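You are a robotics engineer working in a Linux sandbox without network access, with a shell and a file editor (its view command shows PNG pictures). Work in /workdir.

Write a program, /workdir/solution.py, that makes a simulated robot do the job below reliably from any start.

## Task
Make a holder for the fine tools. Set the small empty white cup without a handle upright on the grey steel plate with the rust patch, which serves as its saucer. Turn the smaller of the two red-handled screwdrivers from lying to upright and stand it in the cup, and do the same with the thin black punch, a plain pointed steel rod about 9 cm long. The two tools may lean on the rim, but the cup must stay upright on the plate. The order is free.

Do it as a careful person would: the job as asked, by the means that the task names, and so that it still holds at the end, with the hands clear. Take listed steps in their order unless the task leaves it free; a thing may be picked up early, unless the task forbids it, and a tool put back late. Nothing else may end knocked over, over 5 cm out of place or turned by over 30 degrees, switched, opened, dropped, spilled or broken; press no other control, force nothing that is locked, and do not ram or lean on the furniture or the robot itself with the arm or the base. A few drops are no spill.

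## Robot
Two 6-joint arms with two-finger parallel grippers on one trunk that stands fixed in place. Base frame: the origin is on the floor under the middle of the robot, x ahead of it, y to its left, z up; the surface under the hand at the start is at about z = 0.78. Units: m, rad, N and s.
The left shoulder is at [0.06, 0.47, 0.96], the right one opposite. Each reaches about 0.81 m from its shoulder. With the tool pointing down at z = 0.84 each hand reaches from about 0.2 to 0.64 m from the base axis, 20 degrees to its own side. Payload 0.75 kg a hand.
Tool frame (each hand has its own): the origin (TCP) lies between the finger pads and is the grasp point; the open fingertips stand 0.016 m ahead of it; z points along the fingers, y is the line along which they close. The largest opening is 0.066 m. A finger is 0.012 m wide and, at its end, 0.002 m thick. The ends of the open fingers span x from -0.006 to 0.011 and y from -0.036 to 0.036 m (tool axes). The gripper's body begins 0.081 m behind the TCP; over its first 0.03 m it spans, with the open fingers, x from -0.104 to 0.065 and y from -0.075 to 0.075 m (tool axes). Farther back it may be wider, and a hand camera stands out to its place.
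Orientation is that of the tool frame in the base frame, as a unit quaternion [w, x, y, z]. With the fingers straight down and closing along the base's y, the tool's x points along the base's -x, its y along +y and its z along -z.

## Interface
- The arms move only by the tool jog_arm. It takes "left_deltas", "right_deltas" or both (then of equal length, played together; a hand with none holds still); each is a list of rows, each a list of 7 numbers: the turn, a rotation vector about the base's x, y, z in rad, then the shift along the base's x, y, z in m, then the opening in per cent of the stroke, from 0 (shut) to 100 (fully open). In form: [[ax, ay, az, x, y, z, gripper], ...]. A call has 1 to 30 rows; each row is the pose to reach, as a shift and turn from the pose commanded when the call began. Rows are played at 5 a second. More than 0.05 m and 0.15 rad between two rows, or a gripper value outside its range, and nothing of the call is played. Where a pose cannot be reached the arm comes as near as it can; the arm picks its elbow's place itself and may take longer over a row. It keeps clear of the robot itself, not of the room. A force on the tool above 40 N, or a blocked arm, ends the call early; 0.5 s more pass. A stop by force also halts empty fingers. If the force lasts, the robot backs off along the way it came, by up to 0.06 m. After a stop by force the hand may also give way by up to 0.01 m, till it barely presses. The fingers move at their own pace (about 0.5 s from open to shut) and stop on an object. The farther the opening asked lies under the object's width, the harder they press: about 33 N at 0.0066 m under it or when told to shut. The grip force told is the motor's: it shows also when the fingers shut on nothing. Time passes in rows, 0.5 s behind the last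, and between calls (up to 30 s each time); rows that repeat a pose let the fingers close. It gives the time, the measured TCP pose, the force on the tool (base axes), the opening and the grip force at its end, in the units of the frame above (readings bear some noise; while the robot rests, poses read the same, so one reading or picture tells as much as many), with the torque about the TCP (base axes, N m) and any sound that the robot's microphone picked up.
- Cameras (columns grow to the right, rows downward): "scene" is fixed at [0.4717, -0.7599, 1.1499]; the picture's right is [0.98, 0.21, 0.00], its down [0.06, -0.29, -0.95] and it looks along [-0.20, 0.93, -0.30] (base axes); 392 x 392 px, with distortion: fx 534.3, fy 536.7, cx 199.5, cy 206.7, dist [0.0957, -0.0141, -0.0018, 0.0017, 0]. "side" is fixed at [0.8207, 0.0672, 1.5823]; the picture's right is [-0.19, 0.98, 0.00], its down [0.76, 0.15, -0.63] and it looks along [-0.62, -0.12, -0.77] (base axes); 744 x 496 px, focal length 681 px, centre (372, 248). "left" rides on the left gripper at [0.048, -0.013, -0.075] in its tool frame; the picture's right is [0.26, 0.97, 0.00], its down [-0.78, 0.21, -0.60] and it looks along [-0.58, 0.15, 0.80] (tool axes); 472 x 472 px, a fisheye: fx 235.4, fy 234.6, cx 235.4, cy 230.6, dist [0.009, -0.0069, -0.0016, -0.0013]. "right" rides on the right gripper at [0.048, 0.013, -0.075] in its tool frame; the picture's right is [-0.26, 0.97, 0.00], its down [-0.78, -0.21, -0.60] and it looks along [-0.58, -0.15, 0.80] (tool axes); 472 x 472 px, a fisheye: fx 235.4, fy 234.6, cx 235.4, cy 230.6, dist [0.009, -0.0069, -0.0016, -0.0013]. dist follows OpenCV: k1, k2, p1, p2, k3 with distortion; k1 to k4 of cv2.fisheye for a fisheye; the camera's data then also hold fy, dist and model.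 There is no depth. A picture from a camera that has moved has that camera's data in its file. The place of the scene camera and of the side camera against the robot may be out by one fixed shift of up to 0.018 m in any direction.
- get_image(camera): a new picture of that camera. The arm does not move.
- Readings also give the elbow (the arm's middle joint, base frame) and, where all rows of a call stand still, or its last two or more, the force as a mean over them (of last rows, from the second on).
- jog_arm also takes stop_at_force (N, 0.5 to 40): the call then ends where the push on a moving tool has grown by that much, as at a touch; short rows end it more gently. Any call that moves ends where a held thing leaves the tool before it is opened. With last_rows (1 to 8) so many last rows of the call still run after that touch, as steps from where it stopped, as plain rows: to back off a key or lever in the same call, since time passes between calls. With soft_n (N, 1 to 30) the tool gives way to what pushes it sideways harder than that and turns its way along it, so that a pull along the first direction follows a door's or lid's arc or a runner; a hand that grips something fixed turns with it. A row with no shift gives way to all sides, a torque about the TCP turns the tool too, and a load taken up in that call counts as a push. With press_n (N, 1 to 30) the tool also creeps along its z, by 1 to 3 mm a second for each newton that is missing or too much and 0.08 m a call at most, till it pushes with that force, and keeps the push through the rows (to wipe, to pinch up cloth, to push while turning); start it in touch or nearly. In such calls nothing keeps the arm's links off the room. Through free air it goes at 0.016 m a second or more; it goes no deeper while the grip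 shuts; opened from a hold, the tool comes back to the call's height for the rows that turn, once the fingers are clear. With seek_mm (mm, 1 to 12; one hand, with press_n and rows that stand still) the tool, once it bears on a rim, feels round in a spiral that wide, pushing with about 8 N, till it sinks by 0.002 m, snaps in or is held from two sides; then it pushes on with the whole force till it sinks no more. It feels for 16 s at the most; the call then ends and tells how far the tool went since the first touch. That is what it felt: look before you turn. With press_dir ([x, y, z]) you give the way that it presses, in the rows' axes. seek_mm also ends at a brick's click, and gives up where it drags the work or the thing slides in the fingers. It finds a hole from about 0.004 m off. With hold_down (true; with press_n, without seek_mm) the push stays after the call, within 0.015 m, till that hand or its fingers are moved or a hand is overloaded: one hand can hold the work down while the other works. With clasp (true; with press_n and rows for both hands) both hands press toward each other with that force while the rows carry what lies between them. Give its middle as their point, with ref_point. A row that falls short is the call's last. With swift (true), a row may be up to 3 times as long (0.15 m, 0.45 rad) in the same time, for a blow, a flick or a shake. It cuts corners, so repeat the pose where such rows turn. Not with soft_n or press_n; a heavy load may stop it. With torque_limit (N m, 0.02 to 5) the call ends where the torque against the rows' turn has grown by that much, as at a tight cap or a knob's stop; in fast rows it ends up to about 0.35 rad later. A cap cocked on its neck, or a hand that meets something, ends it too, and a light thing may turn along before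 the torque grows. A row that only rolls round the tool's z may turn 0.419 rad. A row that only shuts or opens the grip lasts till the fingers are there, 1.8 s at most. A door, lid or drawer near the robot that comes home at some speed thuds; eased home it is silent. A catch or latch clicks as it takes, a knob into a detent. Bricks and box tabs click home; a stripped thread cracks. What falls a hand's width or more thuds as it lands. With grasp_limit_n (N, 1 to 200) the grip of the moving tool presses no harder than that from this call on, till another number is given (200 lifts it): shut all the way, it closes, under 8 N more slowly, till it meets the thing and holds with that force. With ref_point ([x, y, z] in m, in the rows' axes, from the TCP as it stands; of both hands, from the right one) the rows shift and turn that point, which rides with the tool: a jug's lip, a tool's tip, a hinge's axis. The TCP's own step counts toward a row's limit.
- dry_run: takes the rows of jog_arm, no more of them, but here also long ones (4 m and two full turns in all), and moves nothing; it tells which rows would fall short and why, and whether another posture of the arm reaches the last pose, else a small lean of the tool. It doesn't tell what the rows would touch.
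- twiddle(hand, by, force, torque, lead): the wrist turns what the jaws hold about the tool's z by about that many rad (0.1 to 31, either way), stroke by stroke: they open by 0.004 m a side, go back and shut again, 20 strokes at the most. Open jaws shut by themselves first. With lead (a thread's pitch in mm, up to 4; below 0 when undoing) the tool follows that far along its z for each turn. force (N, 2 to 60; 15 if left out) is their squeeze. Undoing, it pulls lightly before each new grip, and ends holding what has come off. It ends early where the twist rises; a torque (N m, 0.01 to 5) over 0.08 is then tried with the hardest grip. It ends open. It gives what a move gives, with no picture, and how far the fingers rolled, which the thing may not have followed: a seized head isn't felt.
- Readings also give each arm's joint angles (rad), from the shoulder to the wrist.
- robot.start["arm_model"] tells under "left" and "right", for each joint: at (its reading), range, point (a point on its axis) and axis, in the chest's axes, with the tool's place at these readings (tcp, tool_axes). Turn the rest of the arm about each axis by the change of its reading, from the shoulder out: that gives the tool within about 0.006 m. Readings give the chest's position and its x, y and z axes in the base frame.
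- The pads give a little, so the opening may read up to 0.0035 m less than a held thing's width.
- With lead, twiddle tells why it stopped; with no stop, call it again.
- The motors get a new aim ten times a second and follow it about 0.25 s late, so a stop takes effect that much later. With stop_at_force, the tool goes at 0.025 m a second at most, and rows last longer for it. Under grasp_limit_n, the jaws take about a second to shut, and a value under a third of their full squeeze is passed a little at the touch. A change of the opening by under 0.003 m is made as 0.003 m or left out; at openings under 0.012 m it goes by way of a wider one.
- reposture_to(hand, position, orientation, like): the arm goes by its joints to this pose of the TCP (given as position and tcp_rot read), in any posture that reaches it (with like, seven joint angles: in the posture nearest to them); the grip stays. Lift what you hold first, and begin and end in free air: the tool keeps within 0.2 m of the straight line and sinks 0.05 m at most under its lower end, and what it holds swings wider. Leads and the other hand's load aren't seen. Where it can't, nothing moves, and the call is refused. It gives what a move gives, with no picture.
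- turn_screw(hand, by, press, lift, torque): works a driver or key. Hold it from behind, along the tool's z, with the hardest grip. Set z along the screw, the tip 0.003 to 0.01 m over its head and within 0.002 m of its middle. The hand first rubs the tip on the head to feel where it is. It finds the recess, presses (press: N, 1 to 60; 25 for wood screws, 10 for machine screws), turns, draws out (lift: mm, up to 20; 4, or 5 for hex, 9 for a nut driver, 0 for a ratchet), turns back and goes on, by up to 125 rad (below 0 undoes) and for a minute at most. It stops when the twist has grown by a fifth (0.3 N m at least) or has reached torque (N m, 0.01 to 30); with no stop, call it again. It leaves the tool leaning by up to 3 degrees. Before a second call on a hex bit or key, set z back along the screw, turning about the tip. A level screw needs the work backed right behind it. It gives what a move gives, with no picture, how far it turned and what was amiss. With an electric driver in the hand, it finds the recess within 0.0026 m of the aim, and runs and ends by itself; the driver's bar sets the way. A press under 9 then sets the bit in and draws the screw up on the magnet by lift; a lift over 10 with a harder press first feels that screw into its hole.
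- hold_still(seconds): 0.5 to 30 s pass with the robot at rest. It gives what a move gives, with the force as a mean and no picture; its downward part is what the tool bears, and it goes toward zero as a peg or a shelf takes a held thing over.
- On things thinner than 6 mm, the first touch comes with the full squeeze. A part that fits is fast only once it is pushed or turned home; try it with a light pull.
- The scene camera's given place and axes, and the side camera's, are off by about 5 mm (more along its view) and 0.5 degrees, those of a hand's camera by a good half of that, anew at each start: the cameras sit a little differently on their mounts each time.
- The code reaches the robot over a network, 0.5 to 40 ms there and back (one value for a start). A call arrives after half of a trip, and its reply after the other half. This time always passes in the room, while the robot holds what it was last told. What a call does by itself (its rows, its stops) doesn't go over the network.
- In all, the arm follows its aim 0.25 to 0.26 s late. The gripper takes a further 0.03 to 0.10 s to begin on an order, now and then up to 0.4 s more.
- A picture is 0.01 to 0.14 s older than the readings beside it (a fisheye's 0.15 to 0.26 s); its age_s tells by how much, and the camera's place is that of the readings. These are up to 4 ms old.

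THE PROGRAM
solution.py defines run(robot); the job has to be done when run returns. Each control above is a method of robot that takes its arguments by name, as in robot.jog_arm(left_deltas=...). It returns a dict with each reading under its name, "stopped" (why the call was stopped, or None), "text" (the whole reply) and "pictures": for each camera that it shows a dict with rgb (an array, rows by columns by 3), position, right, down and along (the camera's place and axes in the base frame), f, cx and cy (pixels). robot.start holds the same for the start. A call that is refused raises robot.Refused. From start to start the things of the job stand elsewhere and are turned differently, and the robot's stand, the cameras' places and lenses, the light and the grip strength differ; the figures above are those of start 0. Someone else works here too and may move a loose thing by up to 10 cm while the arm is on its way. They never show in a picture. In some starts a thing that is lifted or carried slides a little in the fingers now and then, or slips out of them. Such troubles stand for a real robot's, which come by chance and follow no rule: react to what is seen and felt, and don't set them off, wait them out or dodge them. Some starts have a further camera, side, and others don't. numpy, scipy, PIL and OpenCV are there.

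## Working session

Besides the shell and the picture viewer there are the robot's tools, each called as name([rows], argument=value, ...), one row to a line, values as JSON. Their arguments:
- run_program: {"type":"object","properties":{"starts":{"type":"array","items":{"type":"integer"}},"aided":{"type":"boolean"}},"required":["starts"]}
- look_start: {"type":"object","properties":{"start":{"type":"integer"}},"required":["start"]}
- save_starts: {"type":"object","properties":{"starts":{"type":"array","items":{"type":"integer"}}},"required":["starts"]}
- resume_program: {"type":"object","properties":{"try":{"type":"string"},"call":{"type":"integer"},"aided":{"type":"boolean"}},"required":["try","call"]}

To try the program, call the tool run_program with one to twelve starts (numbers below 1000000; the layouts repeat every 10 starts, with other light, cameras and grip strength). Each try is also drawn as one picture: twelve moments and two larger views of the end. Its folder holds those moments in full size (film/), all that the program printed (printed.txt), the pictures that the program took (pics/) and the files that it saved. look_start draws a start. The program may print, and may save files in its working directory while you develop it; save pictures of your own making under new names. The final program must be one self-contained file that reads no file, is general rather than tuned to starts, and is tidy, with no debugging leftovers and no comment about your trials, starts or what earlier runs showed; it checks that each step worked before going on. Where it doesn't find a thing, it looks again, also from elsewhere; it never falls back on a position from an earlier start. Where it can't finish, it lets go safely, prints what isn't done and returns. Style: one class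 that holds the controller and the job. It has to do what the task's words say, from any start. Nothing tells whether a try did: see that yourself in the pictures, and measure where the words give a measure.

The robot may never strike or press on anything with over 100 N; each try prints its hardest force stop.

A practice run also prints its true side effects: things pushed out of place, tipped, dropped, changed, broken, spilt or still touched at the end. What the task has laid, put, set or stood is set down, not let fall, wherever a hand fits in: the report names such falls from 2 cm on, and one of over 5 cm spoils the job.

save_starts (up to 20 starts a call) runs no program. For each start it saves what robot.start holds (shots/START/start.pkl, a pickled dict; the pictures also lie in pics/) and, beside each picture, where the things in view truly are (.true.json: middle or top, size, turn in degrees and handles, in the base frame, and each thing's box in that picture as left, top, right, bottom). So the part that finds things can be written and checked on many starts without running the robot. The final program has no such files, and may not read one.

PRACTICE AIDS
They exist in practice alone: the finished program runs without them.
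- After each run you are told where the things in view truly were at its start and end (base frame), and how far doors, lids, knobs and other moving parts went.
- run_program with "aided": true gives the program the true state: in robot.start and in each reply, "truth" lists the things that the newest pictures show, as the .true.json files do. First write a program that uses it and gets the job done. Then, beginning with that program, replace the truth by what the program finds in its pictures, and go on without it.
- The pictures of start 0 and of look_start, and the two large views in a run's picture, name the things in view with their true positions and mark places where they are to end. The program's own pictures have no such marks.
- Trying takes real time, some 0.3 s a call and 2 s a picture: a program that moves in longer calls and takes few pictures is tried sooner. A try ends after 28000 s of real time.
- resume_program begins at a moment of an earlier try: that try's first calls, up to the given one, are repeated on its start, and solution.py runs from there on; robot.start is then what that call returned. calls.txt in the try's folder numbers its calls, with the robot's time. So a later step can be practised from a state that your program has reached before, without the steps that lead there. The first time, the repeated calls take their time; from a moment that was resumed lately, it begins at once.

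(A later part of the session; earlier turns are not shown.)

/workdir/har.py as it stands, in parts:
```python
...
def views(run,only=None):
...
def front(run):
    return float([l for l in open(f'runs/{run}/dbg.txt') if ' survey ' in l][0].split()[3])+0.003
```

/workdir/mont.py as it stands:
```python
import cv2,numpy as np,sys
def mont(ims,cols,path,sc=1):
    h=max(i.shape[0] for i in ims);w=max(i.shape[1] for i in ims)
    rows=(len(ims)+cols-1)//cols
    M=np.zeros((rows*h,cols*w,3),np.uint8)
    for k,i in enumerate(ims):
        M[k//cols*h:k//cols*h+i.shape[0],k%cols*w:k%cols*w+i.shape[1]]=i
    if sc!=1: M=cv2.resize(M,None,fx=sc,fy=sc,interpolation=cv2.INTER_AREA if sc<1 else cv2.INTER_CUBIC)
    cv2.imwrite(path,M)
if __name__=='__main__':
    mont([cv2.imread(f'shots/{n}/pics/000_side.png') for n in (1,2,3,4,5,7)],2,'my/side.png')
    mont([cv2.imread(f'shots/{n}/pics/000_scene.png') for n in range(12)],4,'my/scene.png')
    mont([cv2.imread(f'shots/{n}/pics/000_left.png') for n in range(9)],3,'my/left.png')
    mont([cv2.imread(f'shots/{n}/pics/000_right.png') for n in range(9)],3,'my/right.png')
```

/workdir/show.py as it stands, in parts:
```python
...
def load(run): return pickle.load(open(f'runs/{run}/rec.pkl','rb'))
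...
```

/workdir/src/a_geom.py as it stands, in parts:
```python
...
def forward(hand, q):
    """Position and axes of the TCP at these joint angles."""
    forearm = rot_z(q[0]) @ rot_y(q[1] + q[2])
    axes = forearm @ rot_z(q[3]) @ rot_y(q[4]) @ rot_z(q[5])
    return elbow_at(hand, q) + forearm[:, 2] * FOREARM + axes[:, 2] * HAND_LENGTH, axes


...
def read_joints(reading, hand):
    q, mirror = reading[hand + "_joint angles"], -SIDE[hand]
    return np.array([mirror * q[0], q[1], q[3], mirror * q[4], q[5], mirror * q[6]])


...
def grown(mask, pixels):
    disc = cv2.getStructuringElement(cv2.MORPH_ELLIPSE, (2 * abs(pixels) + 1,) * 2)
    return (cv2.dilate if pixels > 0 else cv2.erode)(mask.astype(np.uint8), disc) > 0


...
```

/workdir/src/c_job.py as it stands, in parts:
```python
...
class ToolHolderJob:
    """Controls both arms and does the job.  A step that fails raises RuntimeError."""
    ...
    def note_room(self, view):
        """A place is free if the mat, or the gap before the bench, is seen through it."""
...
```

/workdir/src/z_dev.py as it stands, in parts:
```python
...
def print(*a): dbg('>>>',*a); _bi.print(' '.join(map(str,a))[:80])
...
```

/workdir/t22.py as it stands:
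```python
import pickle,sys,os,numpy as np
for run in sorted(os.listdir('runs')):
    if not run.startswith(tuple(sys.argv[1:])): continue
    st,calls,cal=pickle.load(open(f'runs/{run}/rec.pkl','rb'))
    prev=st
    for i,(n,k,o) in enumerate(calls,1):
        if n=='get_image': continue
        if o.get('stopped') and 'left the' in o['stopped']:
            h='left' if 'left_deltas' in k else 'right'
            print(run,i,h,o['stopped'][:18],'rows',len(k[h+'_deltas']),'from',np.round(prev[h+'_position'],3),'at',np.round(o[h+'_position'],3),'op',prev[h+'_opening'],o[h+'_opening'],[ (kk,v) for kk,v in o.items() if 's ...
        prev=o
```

run_program(starts=[0,6,8,12,11,2], aided=true)

```text
start 0: the program ran to its end; ended at 1936 s after 566 calls; force stops 1, the hardest at 59 N; side effects: tail screw was changed; centre punch is still touched; centre punch was dropped, not set down; picture: runs/009_start0/film.png
truly, at the start (base frame, m): soap cup middle [0.462, -0.246, 0.815], turned 119.0 degrees; steel plate middle [0.465, -0.08, 0.784], turned -90.0 degrees; small screwdriver middle [0.389, 0.256, 0.786], turned -128.0 degrees; centre punch middle [0.355, -0.034, 0.783], turned 145.0 degrees; tailstock handwheel middle [0.376, 0.312, 0.883], turned to -0.0 degrees (shut 0.0, open 360.0); drill lever middle [0.686, -0.395, 1.043], turned to -0.0 degrees (shut 0.0, open 72.0); large screwdriver middle [0.394, 0.193, 0.792], turned -112.0 degrees; emery stick middle [0.541, -0.355, 0.785], turned 85.0 degrees; drill switch middle [0.689, -0.35, 0.972], turned to 0.0 degrees (shut 0.0, open 24.0); t-handle key middle [0.445, 0.135, 0.784], turned -35.0 degrees; drill quill middle [0.72, -0.35, 0.948], slid to -0.0 (shut 0.0, open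 0.036); hand file middle [0.588, -0.364, 0.791], turned 94.0 degrees; black lever middle [0.455, 0.202, 0.787], turned -162.0 degrees; socket screw middle [0.439, 0.214, 0.783], turned 71.0 degrees; feed handwheel middle [0.312, 0.33, 0.815], turned to 0.0 degrees (shut 0.0, open 360.0); wooden mallet middle [0.49, 0.096, 0.811], turned -90.0 degrees
truly, at the end (base frame, m): soap cup middle [0.467, -0.08, 0.823], turned 122.0 degrees; steel plate middle [0.465, -0.08, 0.784], turned -90.0 degrees; small screwdriver middle [0.477, -0.083, 0.835], turned -30.0 degrees; centre punch middle [0.098, 0.029, 0.182], turned -167.0 degrees; tailstock handwheel middle [0.375, 0.312, 0.884], turned to 77.3 degrees (shut 0.0, open 360.0); cross slide middle [0.322, 0.443, 0.849], slid to -0.0 (shut -0.022, open 0.009); first chuck jaw middle [0.384, 0.53, 0.898], slid to 0.0 (shut 0.0, open 0.004); swarf tangle middle [0.33, 0.398, 0.829], turned -90.0 degrees; lathe chuck middle [0.376, 0.545, 0.885], turned to 0.0 degrees (shut 0.0, open 360.0); cross slide handwheel middle [0.234, 0.453, 0.827], turned to -0.0 degrees (shut 0.0, open 360.0); lathe carriage middle [0.316, 0.453, 0.825], slid to 0.0 (shut -0.066, open 0.018); feed handwheel middle [0.312, 0.33, 0.815], turned to 0.0 degrees (shut 0.0, open 360.0); barrel plug middle [0.485, 0.407, 0.785], turned -46.0 degrees; wedge clamp middle [0.5, 0.5, 0.783], turned -90.0 degrees; large screwdriver middle [0.394, 0.193, 0.792], turned -112.0 degrees; socket screw middle [0.439, 0.214, 0.783], turned 71.0 degrees
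truly, parts that move: tailstock handwheel turns from 0 (shut) to 360 (open) degrees: -0 at the start, -0 to 89.7 on the way, 77.3 at the end; drill lever turns from 0 (shut) to 72 (open) degrees: -0 at the start, -0 to -0 on the way, -0 at the end; drill switch turns from 0 (shut) to 24 (open) degrees: 0 at the start, 0 to 0 on the way, 0 at the end; drill quill slides from 0 (shut) to 36 (open) mm: -0 at the start, -0 to -0 on the way, -0 at the end; feed handwheel turns from 0 (shut) to 360 (open) degrees: 0 at the start, 0 to 0 on the way, 0 at the end; motor shaft turns from 0 (shut) to 360 (open) degrees: -0 at the start, -0 to -0 on the way, -0 at the end; cross slide slides from -22 (shut) to 9 (open) mm: -0 at the start, -0 to -0 on the way, -0 at the end; first chuck jaw slides from 0 (shut) to 4 (open) mm: 0 at the start, 0 to 0 on the way, 0 at the end
stand_tool: the fingers did not close on the butt of the punch
stand_tool: the right arm stopped in row 4 (right hand): the held thing left the
stand_tool: the left arm stopped in row 6 (left hand): the held thing left the t
stand_tool: no clear view of the punch
stand_tool: no clear view of the punch
stand_tool: no clear view of the punch
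stand_tool: no clear view of the punch
stand_tool: no clear view of the punch
stand_tool: no clear view of the punch
stand_tool: the left arm stopped in row 17 (left hand): the force on the tool pa
Not done: the punch is not in the cup.

start 6: the program ran to its end; ended at 306 s after 147 calls; force stops 0; side effects: none; picture: runs/009_start6/film.png
truly, at the start (base frame, m): soap cup middle [0.338, -0.336, 0.815], turned 101.0 degrees; steel plate middle [0.355, -0.186, 0.784], turned -130.0 degrees; small screwdriver middle [0.389, 0.206, 0.786], turned -128.0 degrees; centre punch middle [0.293, 0.114, 0.783], turned 115.0 degrees; large screwdriver middle [0.394, 0.143, 0.792], turned -112.0 degrees; tailstock handwheel middle [0.376, 0.262, 0.883], turned to -0.0 degrees (shut 0.0, open 360.0); t-handle key middle [0.445, 0.085, 0.784], turned -35.0 degrees; wooden mallet middle [0.49, 0.046, 0.811], turned -90.0 degrees; black lever middle [0.455, 0.152, 0.787], turned -162.0 degrees; motor shaft middle [0.515, 0.164, 0.8], turned to -0.0 degrees (shut 0.0, open 360.0); sheet offcut middle [0.546, 0.005, 0.781], turned -90.0 degrees; spare motor middle [0.542, 0.201, 0.828], turned -118.0 degrees; feed handwheel middle [0.312, 0.28, 0.815], turned to 0.0 degrees (shut 0.0, open 360.0); tailstock quill middle [0.376, 0.332, 0.885], slid to 0.0 (shut -0.008, open 0.014); spacer tube middle [0.576, 0.002, 0.787], turned -117.0 degrees; drill lever middle [0.686, -0.445, 1.043], turned to -0.0 degrees (shut 0.0, open 72.0)
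truly, at the end (base frame, m): soap cup middle [0.355, -0.186, 0.823], turned 121.0 degrees; steel plate middle [0.355, -0.186, 0.784], turned -130.0 degrees; small screwdriver middle [0.352, -0.184, 0.831], turned -123.0 degrees; centre punch middle [0.363, -0.197, 0.834], turned -50.0 degrees; half-turned bar middle [0.376, 0.427, 0.885], turned 86.0 degrees; first chuck jaw middle [0.384, 0.48, 0.898], slid to 0.0 (shut 0.0, open 0.004); live centre middle [0.376, 0.356, 0.885], turned to 0.0 degrees (shut 0.0, open 360.0); second chuck jaw middle [0.36, 0.48, 0.885], slid to 0.0 (shut 0.0, open 0.004); tailstock quill middle [0.376, 0.332, 0.885], slid to 0.0 (shut -0.008, open 0.014); cross slide middle [0.322, 0.393, 0.849], slid to -0.0 (shut -0.022, open 0.009); lathe chuck middle [0.376, 0.495, 0.885], turned to 0.0 degrees (shut 0.0, open 360.0); chuck ring middle [0.376, 0.505, 0.885], turned to 2.0 degrees (shut 0.0, open 170.0); cross slide handwheel middle [0.234, 0.403, 0.827], turned to -0.0 degrees (shut 0.0, open 360.0); tailstock handwheel middle [0.376, 0.262, 0.883], turned to -0.0 degrees (shut 0.0, open 360.0); lathe carriage middle [0.316, 0.403, 0.825], slid to 0.0 (shut -0.066, open 0.018); swarf ball middle [0.356, 0.35, 0.837], turned -90.0 degrees
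truly, parts that move: tailstock handwheel turns from 0 (shut) to 360 (open) degrees: -0 at the start, -0 to -0 on the way, -0 at the end; motor shaft turns from 0 (shut) to 360 (open) degrees: -0 at the start, -0 to -0 on the way, -0 at the end; feed handwheel turns from 0 (shut) to 360 (open) degrees: 0 at the start, 0 to 0 on the way, 0 at the end; tailstock quill slides from -8 (shut) to 14 (open) mm: 0 at the start, 0 to 0 on the way, 0 at the end; drill lever turns from 0 (shut) to 72 (open) degrees: -0 at the start, -0 to -0 on the way, -0 at the end; live centre turns from 0 (shut) to 360 (open) degrees: 0 at the start, 0 to 0 on the way, 0 at the end; cross slide slides from -22 (shut) to 9 (open) mm: -0 at the start, -0 to -0 on the way, -0 at the end; first chuck jaw slides from 0 (shut) to 4 (open) mm: 0 at the start, 0 to 0 on the way, 0 at the end
stand_tool: the left arm stopped in row 4 (left hand): the held thing left the t
Done: the cup is on the plate and both tools stand in it.

start 8: the program ran to its end; ended at 206 s after 100 calls; force stops 0; side effects: none; picture: runs/009_start8/film.png
truly, at the start (base frame, m): soap cup middle [0.34, -0.296, 0.815], turned 162.0 degrees; steel plate middle [0.397, -0.176, 0.784], turned 82.0 degrees; small screwdriver middle [0.389, 0.206, 0.786], turned -128.0 degrees; centre punch middle [0.317, -0.003, 0.783], turned -17.0 degrees; large screwdriver middle [0.394, 0.143, 0.792], turned -112.0 degrees; t-handle key middle [0.445, 0.085, 0.784], turned -35.0 degrees; tailstock handwheel middle [0.376, 0.262, 0.883], turned to -0.0 degrees (shut 0.0, open 360.0); wooden mallet middle [0.49, 0.046, 0.811], turned -90.0 degrees; black lever middle [0.455, 0.152, 0.787], turned -162.0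 degrees; motor shaft middle [0.515, 0.164, 0.8], turned to -0.0 degrees (shut 0.0, open 360.0); sheet offcut middle [0.546, 0.005, 0.781], turned -90.0 degrees; spare motor middle [0.542, 0.201, 0.828], turned -118.0 degrees; spacer tube middle [0.576, 0.002, 0.787], turned -117.0 degrees; feed handwheel middle [0.312, 0.28, 0.815], turned to 0.0 degrees (shut 0.0, open 360.0); ball-peen hammer middle [0.616, 0.012, 0.791], turned -124.0 degrees; live centre middle [0.376, 0.356, 0.885], turned to 0.0 degrees (shut 0.0, open 360.0)
truly, at the end (base frame, m): soap cup middle [0.399, -0.175, 0.823], turned 172.0 degrees; steel plate middle [0.397, -0.176, 0.784], turned 82.0 degrees; small screwdriver middle [0.41, -0.17, 0.834], turned -43.0 degrees; centre punch middle [0.406, -0.182, 0.833], turned -29.0 degrees; half-turned bar middle [0.376, 0.427, 0.885], turned 86.0 degrees; first chuck jaw middle [0.384, 0.48, 0.898], slid to 0.0 (shut 0.0, open 0.004); live centre middle [0.376, 0.356, 0.885], turned to 0.0 degrees (shut 0.0, open 360.0); cross slide middle [0.322, 0.393, 0.849], slid to -0.0 (shut -0.022, open 0.009); lathe chuck middle [0.376, 0.495, 0.885], turned to 0.0 degrees (shut 0.0, open 360.0); cross slide handwheel middle [0.234, 0.403, 0.827], turned to -0.0 degrees (shut 0.0, open 360.0); lathe carriage middle [0.316, 0.403, 0.825], slid to 0.0 (shut -0.066, open 0.018); tailstock handwheel middle [0.376, 0.262, 0.883], turned to -0.0 degrees (shut 0.0, open 360.0); paper strip middle [0.29, 0.414, 0.788], its own corners [[0.283, 0.528, 0.788], [0.283, 0.301, 0.788], [0.296, 0.301, 0.788], [0.296, 0.528, 0.788]], 100% lying open; feed handwheel middle [0.312, 0.28, 0.815], turned to 0.0 degrees (shut 0.0, open 360.0); cord switch middle [0.26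, 0.569, 0.795], turned -139.0 degrees; barrel plug middle [0.485, 0.357, 0.785], turned -46.0 degrees
truly, parts that move: tailstock handwheel turns from 0 (shut) to 360 (open) degrees: -0 at the start, -0 to -0 on the way, -0 at the end; motor shaft turns from 0 (shut) to 360 (open) degrees: -0 at the start, -0 to -0 on the way, -0 at the end; feed handwheel turns from 0 (shut) to 360 (open) degrees: 0 at the start, 0 to 0 on the way, 0 at the end; live centre turns from 0 (shut) to 360 (open) degrees: 0 at the start, 0 to 0 on the way, 0 at the end; cross slide slides from -22 (shut) to 9 (open) mm: -0 at the start, -0 to -0 on the way, -0 at the end; first chuck jaw slides from 0 (shut) to 4 (open) mm: 0 at the start, 0 to 0 on the way, 0 at the end; second chuck jaw slides from 0 (shut) to 4 (open) mm: 0 at the start, 0 to 0 on the way, 0 at the end; lathe chuck turns from 0 (shut) to 360 (open) degrees: 0 at the start, 0 to 0 on the way, 0 at the end
Done: the cup is on the plate and both tools stand in it.

start 12: the program ran to its end; ended at 249 s after 119 calls; force stops 0; side effects: none; picture: runs/009_start12/film.png
truly, at the start (base frame, m): soap cup middle [0.385, -0.104, 0.815], turned 24.0 degrees; steel plate middle [0.512, -0.092, 0.784], turned -81.0 degrees; small screwdriver middle [0.439, 0.256, 0.786], turned -128.0 degrees; centre punch middle [0.332, 0.008, 0.783], turned -108.0 degrees; tailstock handwheel middle [0.426, 0.312, 0.883], turned to -0.0 degrees (shut 0.0, open 360.0); large screwdriver middle [0.444, 0.193, 0.792], turned -112.0 degrees; tailstock quill middle [0.426, 0.382, 0.885], slid to 0.0 (shut -0.008, open 0.014); feed handwheel middle [0.362, 0.33, 0.815], turned to 0.0 degrees (shut 0.0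, open 360.0); live centre middle [0.426, 0.406, 0.885], turned to 0.0 degrees (shut 0.0, open 360.0); swarf tangle middle [0.38, 0.398, 0.829], turned -90.0 degrees; black lever middle [0.505, 0.202, 0.787], turned -162.0 degrees; swarf ball middle [0.406, 0.4, 0.837], turned -90.0 degrees; t-handle key middle [0.495, 0.135, 0.784], turned -35.0 degrees; cross slide middle [0.372, 0.443, 0.849], slid to -0.0 (shut -0.022, open 0.009); wooden mallet middle [0.54, 0.096, 0.811], turned -90.0 degrees; motor shaft middle [0.565, 0.214, 0.8], turned to -0.0 degrees (shut 0.0, open 360.0)
truly, at the end (base frame, m): soap cup middle [0.517, -0.088, 0.823], turned 15.0 degrees; steel plate middle [0.512, -0.092, 0.784], turned -81.0 degrees; small screwdriver middle [0.511, -0.095, 0.831], turned 139.0 degrees; centre punch middle [0.528, -0.085, 0.834], turned -8.0 degrees; live centre middle [0.426, 0.406, 0.885], turned to 0.0 degrees (shut 0.0, open 360.0); tailstock quill middle [0.426, 0.382, 0.885], slid to 0.0 (shut -0.008, open 0.014); cross slide middle [0.372, 0.443, 0.849], slid to -0.0 (shut -0.022, open 0.009); half-turned bar middle [0.426, 0.477, 0.885], turned 86.0 degrees; cross slide handwheel middle [0.284, 0.453, 0.827], turned to -0.0 degrees (shut 0.0, open 360.0); tailstock handwheel middle [0.426, 0.312, 0.883], turned to -0.0 degrees (shut 0.0, open 360.0); second chuck jaw middle [0.41, 0.53, 0.885], slid to 0.0 (shut 0.0, open 0.004); first chuck jaw middle [0.434, 0.53, 0.898], slid to 0.0 (shut 0.0, open 0.004); swarf tangle middle [0.38, 0.398, 0.829], turned -90.0 degrees; lathe carriage middle [0.366, 0.453, 0.825], slid to 0.0 (shut -0.066, open 0.018); swarf ball middle [0.406, 0.4, 0.837], turned -90.0 degrees; lathe chuck middle [0.426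, 0.545, 0.885], turned to 0.0 degrees (shut 0.0, open 360.0)
truly, parts that move: tailstock handwheel turns from 0 (shut) to 360 (open) degrees: -0 at the start, -0 to -0 on the way, -0 at the end; tailstock quill slides from -8 (shut) to 14 (open) mm: 0 at the start, 0 to 0 on the way, 0 at the end; feed handwheel turns from 0 (shut) to 360 (open) degrees: 0 at the start, 0 to 0 on the way, 0 at the end; live centre turns from 0 (shut) to 360 (open) degrees: 0 at the start, 0 to 0 on the way, 0 at the end; cross slide slides from -22 (shut) to 9 (open) mm: -0 at the start, -0 to -0 on the way, -0 at the end; motor shaft turns from 0 (shut) to 360 (open) degrees: -0 at the start, -0 to -0 on the way, -0 at the end; lathe carriage slides from -66 (shut) to 18 (open) mm: 0 at the start, 0 to 0 on the way, 0 at the end; first chuck jaw slides from 0 (shut) to 4 (open) mm: 0 at the start, 0 to 0 on the way, 0 at the end
Done: the cup is on the plate and both tools stand in it.

start 11: the program ran to its end; ended at 219 s after 109 calls; force stops 0; side effects: none; picture: runs/009_start11/film.png
truly, at the start (base frame, m): soap cup middle [0.42, -0.247, 0.815], turned 174.0 degrees; steel plate middle [0.435, -0.133, 0.784], turned 169.0 degrees; small screwdriver middle [0.389, 0.256, 0.786], turned -128.0 degrees; centre punch middle [0.283, -0.109, 0.783], turned 140.0 degrees; drill lever middle [0.686, -0.395, 1.043], turned to -0.0 degrees (shut 0.0, open 72.0); large screwdriver middle [0.394, 0.193, 0.792], turned -112.0 degrees; drill switch middle [0.689, -0.35, 0.972], turned to 0.0 degrees (shut 0.0, open 24.0); emery stick middle [0.541, -0.355, 0.785], turned 85.0 degrees; t-handle key middle [0.445, 0.135, 0.784], turned -35.0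 degrees; drill quill middle [0.72, -0.35, 0.948], slid to -0.0 (shut 0.0, open 0.036); tailstock handwheel middle [0.376, 0.312, 0.883], turned to -0.0 degrees (shut 0.0, open 360.0); hand file middle [0.588, -0.364, 0.791], turned 94.0 degrees; wooden mallet middle [0.49, 0.096, 0.811], turned -90.0 degrees; black lever middle [0.455, 0.202, 0.787], turned -162.0 degrees; table clamp screw middle [0.657, -0.35, 0.816], turned to 0.0 degrees (shut 0.0, open 360.0); drill chuck middle [0.72, -0.35, 0.897], turned to 0.0 degrees (shut 0.0, open 360.0)
truly, at the end (base frame, m): soap cup middle [0.437, -0.132, 0.823], turned -175.0 degrees; steel plate middle [0.435, -0.133, 0.784], turned 169.0 degrees; small screwdriver middle [0.442, -0.128, 0.831], turned -46.0 degrees; centre punch middle [0.443, -0.143, 0.834], turned -43.0 degrees; half-turned bar middle [0.376, 0.477, 0.885], turned 86.0 degrees; tailstock handwheel middle [0.376, 0.312, 0.883], turned to -0.0 degrees (shut 0.0, open 360.0); cross slide middle [0.322, 0.443, 0.849], slid to -0.0 (shut -0.022, open 0.009); first chuck jaw middle [0.384, 0.53, 0.898], slid to 0.0 (shut 0.0, open 0.004); second chuck jaw middle [0.36, 0.53, 0.885], slid to 0.0 (shut 0.0, open 0.004); lathe chuck middle [0.376, 0.545, 0.885], turned to 0.0 degrees (shut 0.0, open 360.0); cross slide handwheel middle [0.234, 0.453, 0.827], turned to -0.0 degrees (shut 0.0, open 360.0); chuck ring middle [0.376, 0.555, 0.885], turned to 2.0 degrees (shut 0.0, open 170.0); lathe carriage middle [0.316, 0.453, 0.825], slid to 0.0 (shut -0.066, open 0.018); third chuck jaw middle [0.384, 0.53, 0.872], slid to 0.0 (shut 0.0, open 0.004); feed handwheel middle [0.312, 0.33, 0.815], turned to 0.0 degrees (shut 0.0, open 360.0); paper strip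 middle [0.29, 0.464, 0.788], its own corners [[0.283, 0.578, 0.788], [0.283, 0.351, 0.788], [0.296, 0.351, 0.788], [0.296, 0.578, 0.788]], 100% lying open
truly, parts that move: drill lever turns from 0 (shut) to 72 (open) degrees: -0 at the start, -0 to -0 on the way, -0 at the end; drill switch turns from 0 (shut) to 24 (open) degrees: 0 at the start, 0 to 0 on the way, 0 at the end; drill quill slides from 0 (shut) to 36 (open) mm: -0 at the start, -0 to -0 on the way, -0 at the end; tailstock handwheel turns from 0 (shut) to 360 (open) degrees: -0 at the start, -0 to -0 on the way, -0 at the end; table clamp screw turns from 0 (shut) to 360 (open) degrees: 0 at the start, 0 to 0 on the way, 0 at the end; drill chuck turns from 0 (shut) to 360 (open) degrees: 0 at the start, 0 to 0 on the way, 0 at the end; motor shaft turns from 0 (shut) to 360 (open) degrees: -0 at the start, -0 to -0 on the way, -0 at the end; feed handwheel turns from 0 (shut) to 360 (open) degrees: 0 at the start, 0 to 0 on the way, 0 at the end
Done: the cup is on the plate and both tools stand in it.

start 2: the program ran to its end; ended at 259 s after 130 calls; force stops 0; side effects: none; picture: runs/009_start2/film.png
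truly, at the start (base frame, m): soap cup middle [0.385, -0.104, 0.815], turned 24.0 degrees; steel plate middle [0.512, -0.092, 0.784], turned -81.0 degrees; small screwdriver middle [0.439, 0.256, 0.786], turned -128.0 degrees; centre punch middle [0.332, 0.008, 0.783], turned -108.0 degrees; tailstock handwheel middle [0.426, 0.312, 0.883], turned to -0.0 degrees (shut 0.0, open 360.0); large screwdriver middle [0.444, 0.193, 0.792], turned -112.0 degrees; feed handwheel middle [0.362, 0.33, 0.815], turned to 0.0 degrees (shut 0.0, open 360.0); tailstock quill middle [0.426, 0.382, 0.885], slid to 0.0 (shut -0.008, open 0.014); black lever middle [0.505, 0.202, 0.787], turned -162.0 degrees; live centre middle [0.426, 0.406, 0.885], turned to 0.0 degrees (shut 0.0, open 360.0); t-handle key middle [0.495, 0.135, 0.784], turned -35.0 degrees; swarf tangle middle [0.38, 0.398, 0.829], turned -90.0 degrees; wooden mallet middle [0.54, 0.096, 0.811], turned -90.0 degrees; motor shaft middle [0.565, 0.214, 0.8], turned to -0.0 degrees (shut 0.0, open 360.0); cross slide middle [0.372, 0.443, 0.849], slid to -0.0 (shut -0.022, open 0.009); spare motor middle [0.592, 0.251, 0.828], turned -118.0 degrees
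truly, at the end (base frame, m): soap cup middle [0.517, -0.093, 0.823], turned 15.0 degrees; steel plate middle [0.512, -0.092, 0.784], turned -81.0 degrees; small screwdriver middle [0.51, -0.099, 0.831], turned 136.0 degrees; centre punch middle [0.529, -0.091, 0.834], turned -9.0 degrees; live centre middle [0.426, 0.406, 0.885], turned to 0.0 degrees (shut 0.0, open 360.0); tailstock quill middle [0.426, 0.382, 0.885], slid to 0.0 (shut -0.008, open 0.014); cross slide middle [0.372, 0.443, 0.849], slid to -0.0 (shut -0.022, open 0.009); cross slide handwheel middle [0.284, 0.453, 0.827], turned to -0.0 degrees (shut 0.0, open 360.0); half-turned bar middle [0.426, 0.477, 0.885], turned 86.0 degrees; tailstock handwheel middle [0.426, 0.312, 0.883], turned to -0.0 degrees (shut 0.0, open 360.0); second chuck jaw middle [0.41, 0.53, 0.885], slid to 0.0 (shut 0.0, open 0.004); first chuck jaw middle [0.434, 0.53, 0.898], slid to 0.0 (shut 0.0, open 0.004); lathe carriage middle [0.366, 0.453, 0.825], slid to 0.0 (shut -0.066, open 0.018); lathe chuck middle [0.426, 0.545, 0.885], turned to 0.0 degrees (shut 0.0, open 360.0); feed handwheel middle [0.362, 0.33, 0.815], turned to 0.0 degrees (shut 0.0, open 360.0); paper strip middle [0.34, 0.464, 0.788], its own corners [[0.333, 0.578, 0.788], [0.333, 0.351, 0.788], [0.346, 0.351, 0.788], [0.346, 0.578, 0.788]], 100% lying open
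truly, parts that move: tailstock handwheel turns from 0 (shut) to 360 (open) degrees: -0 at the start, -0 to -0 on the way, -0 at the end; feed handwheel turns from 0 (shut) to 360 (open) degrees: 0 at the start, 0 to 0 on the way, 0 at the end; tailstock quill slides from -8 (shut) to 14 (open) mm: 0 at the start, 0 to 0 on the way, 0 at the end; live centre turns from 0 (shut) to 360 (open) degrees: 0 at the start, 0 to 0 on the way, 0 at the end; motor shaft turns from 0 (shut) to 360 (open) degrees: -0 at the start, -0 to -0 on the way, -0 at the end; cross slide slides from -22 (shut) to 9 (open) mm: -0 at the start, -0 to -0 on the way, -0 at the end; lathe carriage slides from -66 (shut) to 18 (open) mm: 0 at the start, 0 to 0 on the way, 0 at the end; first chuck jaw slides from 0 (shut) to 4 (open) mm: 0 at the start, 0 to 0 on the way, 0 at the end
stand_tool: the right arm stopped in row 5 (right hand): the held thing left the
Done: the cup is on the plate and both tools stand in it.
```

```bash
cd /workdir && python3 t22.py 009; grep -v "^      find_\(cup\|plate\)" runs/009_start0/dbg.txt | cut -c1-190 | awk '/^4[0-9] /{f=1} f' | head -100 | grep -v " look "
```

```text
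009_start0 74 right stopped in row 4 ( rows 30 from [ 0.33  -0.014  0.828] at [ 0.328 -0.015  0.925] op 0.0055 0.0 []
009_start0 109 left stopped in row 6 ( rows 30 from [0.298 0.001 0.835] at [0.297 0.    0.963] op 0.0055 0.0 [('heard', 'thud')]
009_start2 51 right stopped in row 5 ( rows 7 from [ 0.319 -0.023  0.797] at [ 0.318 -0.022  0.82 ] op 0.0056 0.0 []
009_start6 59 left stopped in row 4 ( rows 30 from [0.275 0.141 0.832] at [0.279 0.126 0.88 ] op 0.0055 0.0 []
40 grip ('right', 0.066) 0.0659 0.0
43 travel right [ 0.474 -0.08   0.948] err [ 0.8 -1.7 -6.9] [-0.6  0.5  0.1] F [8.4, 9.6, 4.3] t 85.5
44 update cup 0.0007 truth [0.466, -0.079, 0.823]
44 update plate 0.0004 truth [0.465, -0.08, 0.784]
44 inspect ['punch', 'screwdriver']
45 travel right [ 0.321 -0.007  0.847] err [0.4 2.4 4.3] [ 1.1 -0.8 -0.1] F [-0.1, -0.9, 3.2] t 92.4
      find_lying_tool ['punch', 0.015] (0.97, [[0.3164, -0.0036, 0.7835], [0.388, -0.0513, 0.7835]])
      find_lying_tool ['punch', 0.15] (0.97, [[0.3161, -0.0036, 0.7835], [0.3877, -0.0512, 0.7835]])
46 update punch 0.001 truth [0.355, -0.034, 0.783]
48 move right [ 0.321 -0.007  0.813] err [-0.4  0.1  0.6] [ 0.4 -0.2  0.1] F [0.6, 3.8, 5.4] t 96.7
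      find_lying_tool ['punch', 0.015] (0.97, [[0.3164, -0.0035, 0.7835], [0.388, -0.0512, 0.7835]])
      find_lying_tool ['punch', 0.15] (0.83, [[0.3194, -0.0046, 0.7835], [0.3905, -0.0529, 0.7835]])
49 update punch 0.0001 truth [0.355, -0.034, 0.783]
49 approach punch ('right', 1, 10) 1.0833
50 move right [ 0.321 -0.006  0.803] err [1.2 2.4 1.7] [ 0.2 -0.3  0. ] F [-9.8, -20.7, 2.3] t 99.0
51 move right [ 0.321 -0.006  0.803] err [-0.7 -2.4 -4.1] [-0.4  0.1  0.2] F [10.2, 22.9, -5.9] t 100.0
52 move right [ 0.321 -0.006  0.803] err [ 0.4 -1.3 -1.5] [-0.2  0.2 -0.1] F [-0.5, -1.5, -8.8] t 100.9
53 move right [ 0.321 -0.006  0.803] err [0.4 0.1 1.1] [-0.   0.2 -0.3] F [-0.1, -2.1, -7.6] t 101.8
54 move right [ 0.321 -0.006  0.795] err [-0.6  0.7  3.3] [ 0.2 -0.3  0.2] F [-0.2, -0.6, 5.3] t 103.3
55 touch_down right [ 0.321 -0.006  0.797] err [0.  1.9 4.3] [ 0.2 -0.3  0.1] F [-3.3, -7.9, -4.4] t 104.3
56 grip ('right', 0.0) 0.0 25.2
57 grip ('right', 0.021) 0.0211 0.1
>>> stand_tool: the fingers did not close on the butt of the punch
59 travel right [ 0.477 -0.074  0.948] err [ 2.5  2.2 11.8] [ 0.6 -0.7  0.5] F [2.7, 2.4, -1.3] t 113.4
60 update cup 0.0007 truth [0.466, -0.079, 0.823]
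60 update plate 0.0008 truth [0.465, -0.08, 0.784]
60 inspect ['punch', 'screwdriver']
61 travel right [ 0.321 -0.006  0.847] err [-2.2 -2.2 -3.3] [-0.1  0.2  0.2] F [1.6, 3.8, 4.2] t 118.6
      find_lying_tool ['punch', 0.015] (0.97, [[0.3193, 0.0008, 0.7835], [0.3902, -0.0479, 0.7835]])
      find_lying_tool ['punch', 0.15] (0.97, [[0.3192, 0.0008, 0.7835], [0.3902, -0.0478, 0.7835]])
62 update punch 0.0052 truth [0.357, -0.031, 0.783]
64 move right [ 0.324 -0.002  0.813] err [-1.5 -1.6 -1.4] [-0.1 -0.1  0.1] F [-9.5, -16.9, 2.6] t 122.5
      find_lying_tool ['punch', 0.015] (0.97, [[0.319, 0.001, 0.7835], [0.3896, -0.0481, 0.7835]])
      find_lying_tool ['punch', 0.15] (0.88, [[0.3251, -0.003, 0.7835], [0.3956, -0.0523, 0.7835]])
65 update punch 0.0007 truth [0.357, -0.031, 0.783]
66 move right [ 0.323 -0.002  0.813] err [ 0.2 -0.  -0.6] [-0.1  0.1  0.1] F [-10.1, -20.5, 1.7] t 124.5
66 approach punch ('right', 1, 10) 1.084
67 move right [ 0.323 -0.002  0.803] err [ 0.4  1.  -0.2] [ 0.1  0.1 -0.2] F [1.5, 3.7, 5.0] t 125.6
68 move right [ 0.323 -0.002  0.795] err [ 1.3 -0.1  1.2] [ 0.  -0.3 -0.1] F [2.0, 5.1, 8.2] t 127.0
69 move right [ 0.323 -0.002  0.792] err [1.3 0.  3.7] [ 0.  -0.3 -0.1] F [-1.3, 1.2, 11.9] t 128.1
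70 touch_down right [ 0.323 -0.002  0.797] err [ 1.4  0.2 -0.8] [ 0.  -0.1 -0.2] F [-3.6, -5.7, -3.5] t 129.0
71 grip ('right', 0.0) 0.0055 33.6
      find_lying_tool ['punch', 0.015] (0.97, [[0.3198, 0.0022, 0.7835], [0.3903, -0.047, 0.7835]])
      find_lying_tool ['punch', 0.15] (0.76, [[0.3227, 0.0004, 0.7835], [0.3932, -0.049, 0.7835]])
72 update punch 0.0015 truth [0.358, -0.03, 0.784]
  !! 74 jog_arm ['stopped in row 4 (right hand): the held thing left the tool; the commanded pose is now the measured one']
>>> stand_tool: the right arm stopped in row 4 (right hand): the held thing left the tool; the commanded pose is now the measured one
75 regain ('left',) {'right'} [0.    0.018 0.008 0.    0.    0.   ]
76 grip ('right', 0.021) 0.0211 0.0
78 regain ('right',) set() [0.    0.02  0.005 0.    0.004 0.   ]
79 travel right [ 0.478 -0.074  0.948] err [ 1.8  0.6 -1.4] [-0.3  0.   0. ] F [3.0, 2.5, 6.1] t 144.6
80 update cup 0.0013 truth [0.466, -0.079, 0.823]
80 update plate 0.0014 truth [0.465, -0.08, 0.784]
81 travel right [ 0.458 -0.095  0.945] err [-3.3 -1.5 -3.7] [-0.3  0.3 -0.1] F [5.3, 2.8, 4.0] t 147.9
82 update cup 0.0003 truth [0.466, -0.079, 0.823]
83 travel right [ 0.439 -0.071  0.945] err [-1.8  0.9  0.8] [0.2 0.6 0.1] F [2.2, 3.7, 6.2] t 153.1
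84 update cup 0.0012 truth [0.466, -0.079, 0.823]
      find_standing_tool ['punch'] (0.02, [[0.4374, -0.0647, 0.8679], [0.4679, -0.0913, 0.792]])
85 travel right [ 0.485 -0.099  0.941] err [ 0.8 -1.6 -1.3] [-0.3 -0.6 -0.1] F [2.6, 1.0, 5.9] t 160.8
86 update cup 0.0023 truth [0.466, -0.079, 0.823]
      find_standing_tool ['punch'] (-0.06, [[0.4413, -0.0874, 0.8705], [0.4575, -0.061, 0.7903]])
87 travel right [ 0.27 -0.4   1.1 ] err [-3.7 -2.5  7.4] [ 0.5 -1.  -0.1] F [10.2, 4.3, 5.9] t 167.1
88 travel left [ 0.472 -0.024  0.934] err [ 2.3  1.8 -3.5] [ 0.2 -0.1 -0.1] F [1.2, -0.9, 5.3] t 172.2
89 update cup 0.003 truth [0.466, -0.079, 0.823]
      find_standing_tool ['punch'] (-0.34, [[0.4407, -0.0572, 0.8663], [0.4637, -0.0934, 0.7918]])
89 inspect ['punch', 'screwdriver']
90 travel left [ 0.363 -0.018  1.001] err [-0.5 -1.4 -4.6] [ 0.4  0.5 -0. ] F [1.8, -0.4, -7.9] t 177.5
      find_lying_tool ['punch', 0.015] (0.32, [[0.3192, 0.0036, 0.7835], [0.3865, -0.05, 0.7835]])
      find_lying_tool ['punch', 0.15] (0.95, [[0.3006, 0.0172, 0.7835], [0.3688, -0.0352, 0.7835]])
91 update punch 0.1298 truth [0.337, -0.015, 0.783]
92 travel left [0.343 0.003 0.949] err [-0.5  0.4  1.4] [-0.  -0.3  0.3] F [-0.4, 2.5, 2.9] t 180.6
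      find_lying_tool ['punch', 0.015] (0.95, [[0.3006, 0.0171, 0.7835], [0.3687, -0.0354, 0.7835]])
      find_lying_tool ['punch', 0.15] (0.95, [[0.3003, 0.0173, 0.7835], [0.3684, -0.0352, 0.7835]])
93 update punch 0.0003 truth [0.337, -0.015, 0.783]
94 travel left [0.305 0.014 0.847] err [ 0.8 -0.2  1.7] [-0.2 -0.2  0.4] F [2.9, -4.3, 5.6] t 187.4
      find_lying_tool ['punch', 0.015] (0.97, [[0.3006, 0.0171, 0.7835], [0.3687, -0.0354, 0.7835]])
      find_lying_tool ['punch', 0.15] (0.97, [[0.2998, 0.0176, 0.7835], [0.368, -0.0348, 0.7835]])
95 update punch 0.0 truth [0.337, -0.015, 0.783]
97 move left [0.305 0.014 0.813] err [-1.1 -1.7  0.5] [-0.3  0.1 -0.5] F [2.2, -3.1, 6.1] t 191.5
      find_lying_tool ['punch', 0.015] (0.97, [[0.3005, 0.0171, 0.7835], [0.3686, -0.0355, 0.7835]])
      find_lying_tool ['punch', 0.15] (0.82, [[0.3034, 0.0155, 0.7835], [0.371, -0.0375, 0.7835]])
98 update punch 0.0001 truth [0.337, -0.015, 0.783]
99 move left [0.305 0.014 0.813] err [-0.6  0.9 -0.8] [0.3 0.  0.3] F [-1.1, 3.7, 3.5] t 193.6
99 approach punch ('left', 1, 10) 1.3143
```

```bash
cd /workdir
grep -v "^      find_\(cup\|plate\|stand\)" runs/009_start0/dbg.txt | cut -c1-170 | awk '/^1[0-9][0-9] /{f=1} f' | grep -B14 -A6 "force on the tool" | head -40; grep "find_lying_tool \['punch'" runs/009_start0/dbg.txt | sed -n '25,$p' | awk '{gsub(/[\[\](),]/," "); if ($4>0.6) printf "%s %s (%.2f %.2f)  ", $3,$4,($5+$8)/2,($6+$9)/2}' | fold -w 200 | head -12
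```

```text
521 travel right [ 0.4  -0.08  0.98] err [ 0.3 -0.6 -1.8] [-0.3  0.3 -0. ] F [12.5, 14.3, 2.3] t 1766.2
522 look ('right',) ties 649 dz -2.6 op 0.0659
523 travel right [ 0.36 -0.05  0.98] err [-0.2 -0.5 -0.6] [-0.2 -0.1  0.1] F [-13.2, -18.9, -6.1] t 1774.4
524 look ('right',) ties 652 dz -2.6 op 0.0659
      find_lying_tool ['punch', 0.0] (0.27, [[0.5881, -0.2134, 0.7835], [0.5908, -0.2994, 0.7835]])
      find_lying_tool ['punch', 0.0] (0.68, [[0.398, 0.1675, 0.7835], [0.4724, 0.1245, 0.7835]])
      find_lying_tool ['punch', 0.0] (0.66, [[0.4711, 0.1217, 0.7835], [0.3972, 0.1657, 0.7835]])
      find_lying_tool ['punch', 0.0] (0.8, [[0.3894, 0.2076, 0.7835], [0.4209, 0.2876, 0.7835]])
525 travel right [ 0.27 -0.4   1.1 ] err [-3.5 -1.3  5.4] [ 0.6 -1.2  0.2] F [9.7, 2.8, 6.2] t 1786.3
526 travel left [0.426 0.256 0.871] err [ 1.9  1.9 -4. ] [0.2 0.2 0.1] F [3.5, 0.5, 5.6] t 1791.1
527 look ('left',) ties 655 dz -2.6 op 0.0659
      find_lying_tool ['punch', 0.015] (0.06, [[0.3916, 0.2063, 0.7835], [0.4231, 0.2864, 0.7835]])
      find_lying_tool ['punch', 0.15] (0.45, [[0.3745, 0.1903, 0.7835], [0.4455, 0.1417, 0.7835]])
527 update punch inf truth [0.098, 0.029, 0.182]
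  !! 528 jog_arm ['stopped in row 17 (left hand): the force on the tool passed its limit at 59 N (the readings are from after the stop); the commanded pose is now the mea
>>> stand_tool: the left arm stopped in row 17 (left hand): the force on the tool passed its limit at 59 N (the readings are from after the stop); the commanded pose is n
530 regain ('left',) {'right'} [0.    0.018 0.008 0.002 0.    0.002]
531 regain ('right',) set() [ 0.001  0.018  0.008 -0.002  0.001  0.   ]
532 travel left [0.27 0.4  1.1 ] err [-2.1  0.4  3.6] [-0.3 -1.   0. ] F [2.5, 0.8, -9.1] t 1808.9
533 travel right [ 0.475 -0.08   0.948] err [-2.7  1.6 -3.1] [-0.2  0.5 -0.1] F [-14.1, -14.2, -1.5] t 1813.0
534 look ('right',) ties 658 dz -2.6 op 0.0659
534 update cup 0.0 truth [0.466, -0.079, 0.823]
0.015 0.97 (0.33 -0.01)  0.15 0.82 (0.34 -0.01)  0.015 0.98 (0.33 -0.01)  0.15 0.79 (0.34 -0.01)  0.0 0.73 (0.44 0.15)  0.0 0.64 (0.43 0.14)  0.0 0.78 (0.40 0.25)  0.0 0.77 (0.40 0.24)  0.15 0.77 (0.4
4 0.14)  0.0 0.62 (0.45 0.21)  0.0 0.68 (0.41 0.24)  0.0 0.7 (0.43 0.14)  0.0 0.64 (0.43 0.14)  0.0 0.82 (0.41 0.25)  0.0 0.61 (0.45 0.21)  0.0 0.69 (0.40 0.24)  0.0 0.71 (0.43 0.14)  0.0 0.66 (0.43 0
.14)  0.0 0.81 (0.40 0.25)  0.0 0.65 (0.40 0.24)  0.0 0.72 (0.44 0.15)  0.0 0.68 (0.43 0.14)  0.0 0.8 (0.41 0.25)  0.0 0.68 (0.40 0.24)  0.0 0.71 (0.44 0.15)  0.0 0.66 (0.43 0.14)  0.0 0.8 (0.41 0.25)
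  0.0 0.71 (0.40 0.24)  0.0 0.75 (0.43 0.15)  0.0 0.67 (0.44 0.14)  0.0 0.83 (0.40 0.25)  0.0 0.62 (0.45 0.21)  0.0 0.71 (0.40 0.24)  0.0 0.72 (0.43 0.15)  0.0 0.67 (0.43 0.14)  0.0 0.78 (0.40 0.25)  
0.0 0.64 (0.45 0.21)  0.0 0.61 (0.40 0.23)  0.0 0.7 (0.40 0.24)  0.0 0.72 (0.43 0.15)  0.0 0.64 (0.43 0.14)  0.0 0.8 (0.41 0.25)  0.015 0.64 (0.41 0.25)  0.15 0.64 (0.44 0.14)  0.0 0.63 (0.45 0.21)  0
.0 0.69 (0.40 0.24)  0.0 0.73 (0.43 0.14)  0.0 0.66 (0.43 0.14)  0.0 0.79 (0.41 0.25)  0.015 0.61 (0.41 0.25)  0.0 0.74 (0.43 0.15)  0.0 0.61 (0.44 0.14)  0.0 0.82 (0.41 0.25)  0.0 0.61 (0.45 0.21)  0
.0 0.72 (0.40 0.24)  0.0 0.71 (0.44 0.14)  0.0 0.64 (0.43 0.14)  0.0 0.81 (0.41 0.25)  0.015 0.61 (0.41 0.25)  0.0 0.72 (0.43 0.15)  0.0 0.66 (0.43 0.14)  0.0 0.8 (0.41 0.25)  0.0 0.65 (0.45 0.21)  0.
0 0.71 (0.40 0.24)  0.0 0.69 (0.44 0.15)  0.0 0.67 (0.44 0.14)  0.0 0.77 (0.41 0.25)  0.015 0.75 (0.41 0.25)  0.15 0.71 (0.41 0.25)  0.15 0.65 (0.44 0.14)  0.0 0.69 (0.40 0.24)  0.0 0.68 (0.44 0.15)  
0.0 0.66 (0.43 0.14)  0.0 0.8 (0.41 0.25)  
```

```bash
cd /workdir && cat > t23.py <<'E'
from har import *
import sys,core
from scipy.ndimage import distance_transform_edt
def job_at(run,call,V=None):
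    st,calls,cal=pickle.load(open(f'runs/{run}/rec.pkl','rb'))
    j=ToolHolderJob(SimpleNamespace(start=st)); j.calibration=cal; j.bench_front=front(run)-0.003
    j.views=[v for v in (V or views(run,set(range(call+1)))) if v.call<=call]
    for v in j.views: j.note_room(v)
    j.reading=[o for n,k,o in calls[:call] if n!='get_image'][-1]
    return j,calls
def top(j):
    u=~j.seen_clear; h=np.where(u.any(2),u.shape[2]-np.argmax(u[...,::-1],2),0)
    im=cv2.applyColorMap((h*255/14).astype(np.uint8),cv2.COLORMAP_JET); im[h==0]=(40,40,40)
    return cv2.resize(im[::-1,::-1],None,fx=8,fy=8,interpolation=cv2.INTER_NEAREST)
if __name__=='__main__':
    run=sys.argv[1]; V=views(run); ims=[]
    for er in (0,3):
        for v in V:
            if er: v.mat=grown(v.mat>0,-er).astype(np.float32)
        for c in (18,72,527):
            j,calls=job_at(run,c,V); ims.append(top(j))
    ims=[ims[i] for i in (0,3,1,4,2,5)]
    mont(ims,2,'my/v.png',1)
    o=calls[527][2]; print(o['left_position'],o['left_tcp_rot']); p,R=forward('left',read_joints(o,'left')); print(R)
E
python3 t23.py 009_start0
```

```text
[0.4226, 0.292, 0.9077] [0.332, 0.54, 0.739, -0.23]
[[-0.1946  0.9506  0.2417]
 [ 0.6451  0.3097 -0.6985]
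 [-0.7389  0.02   -0.6736]]
```

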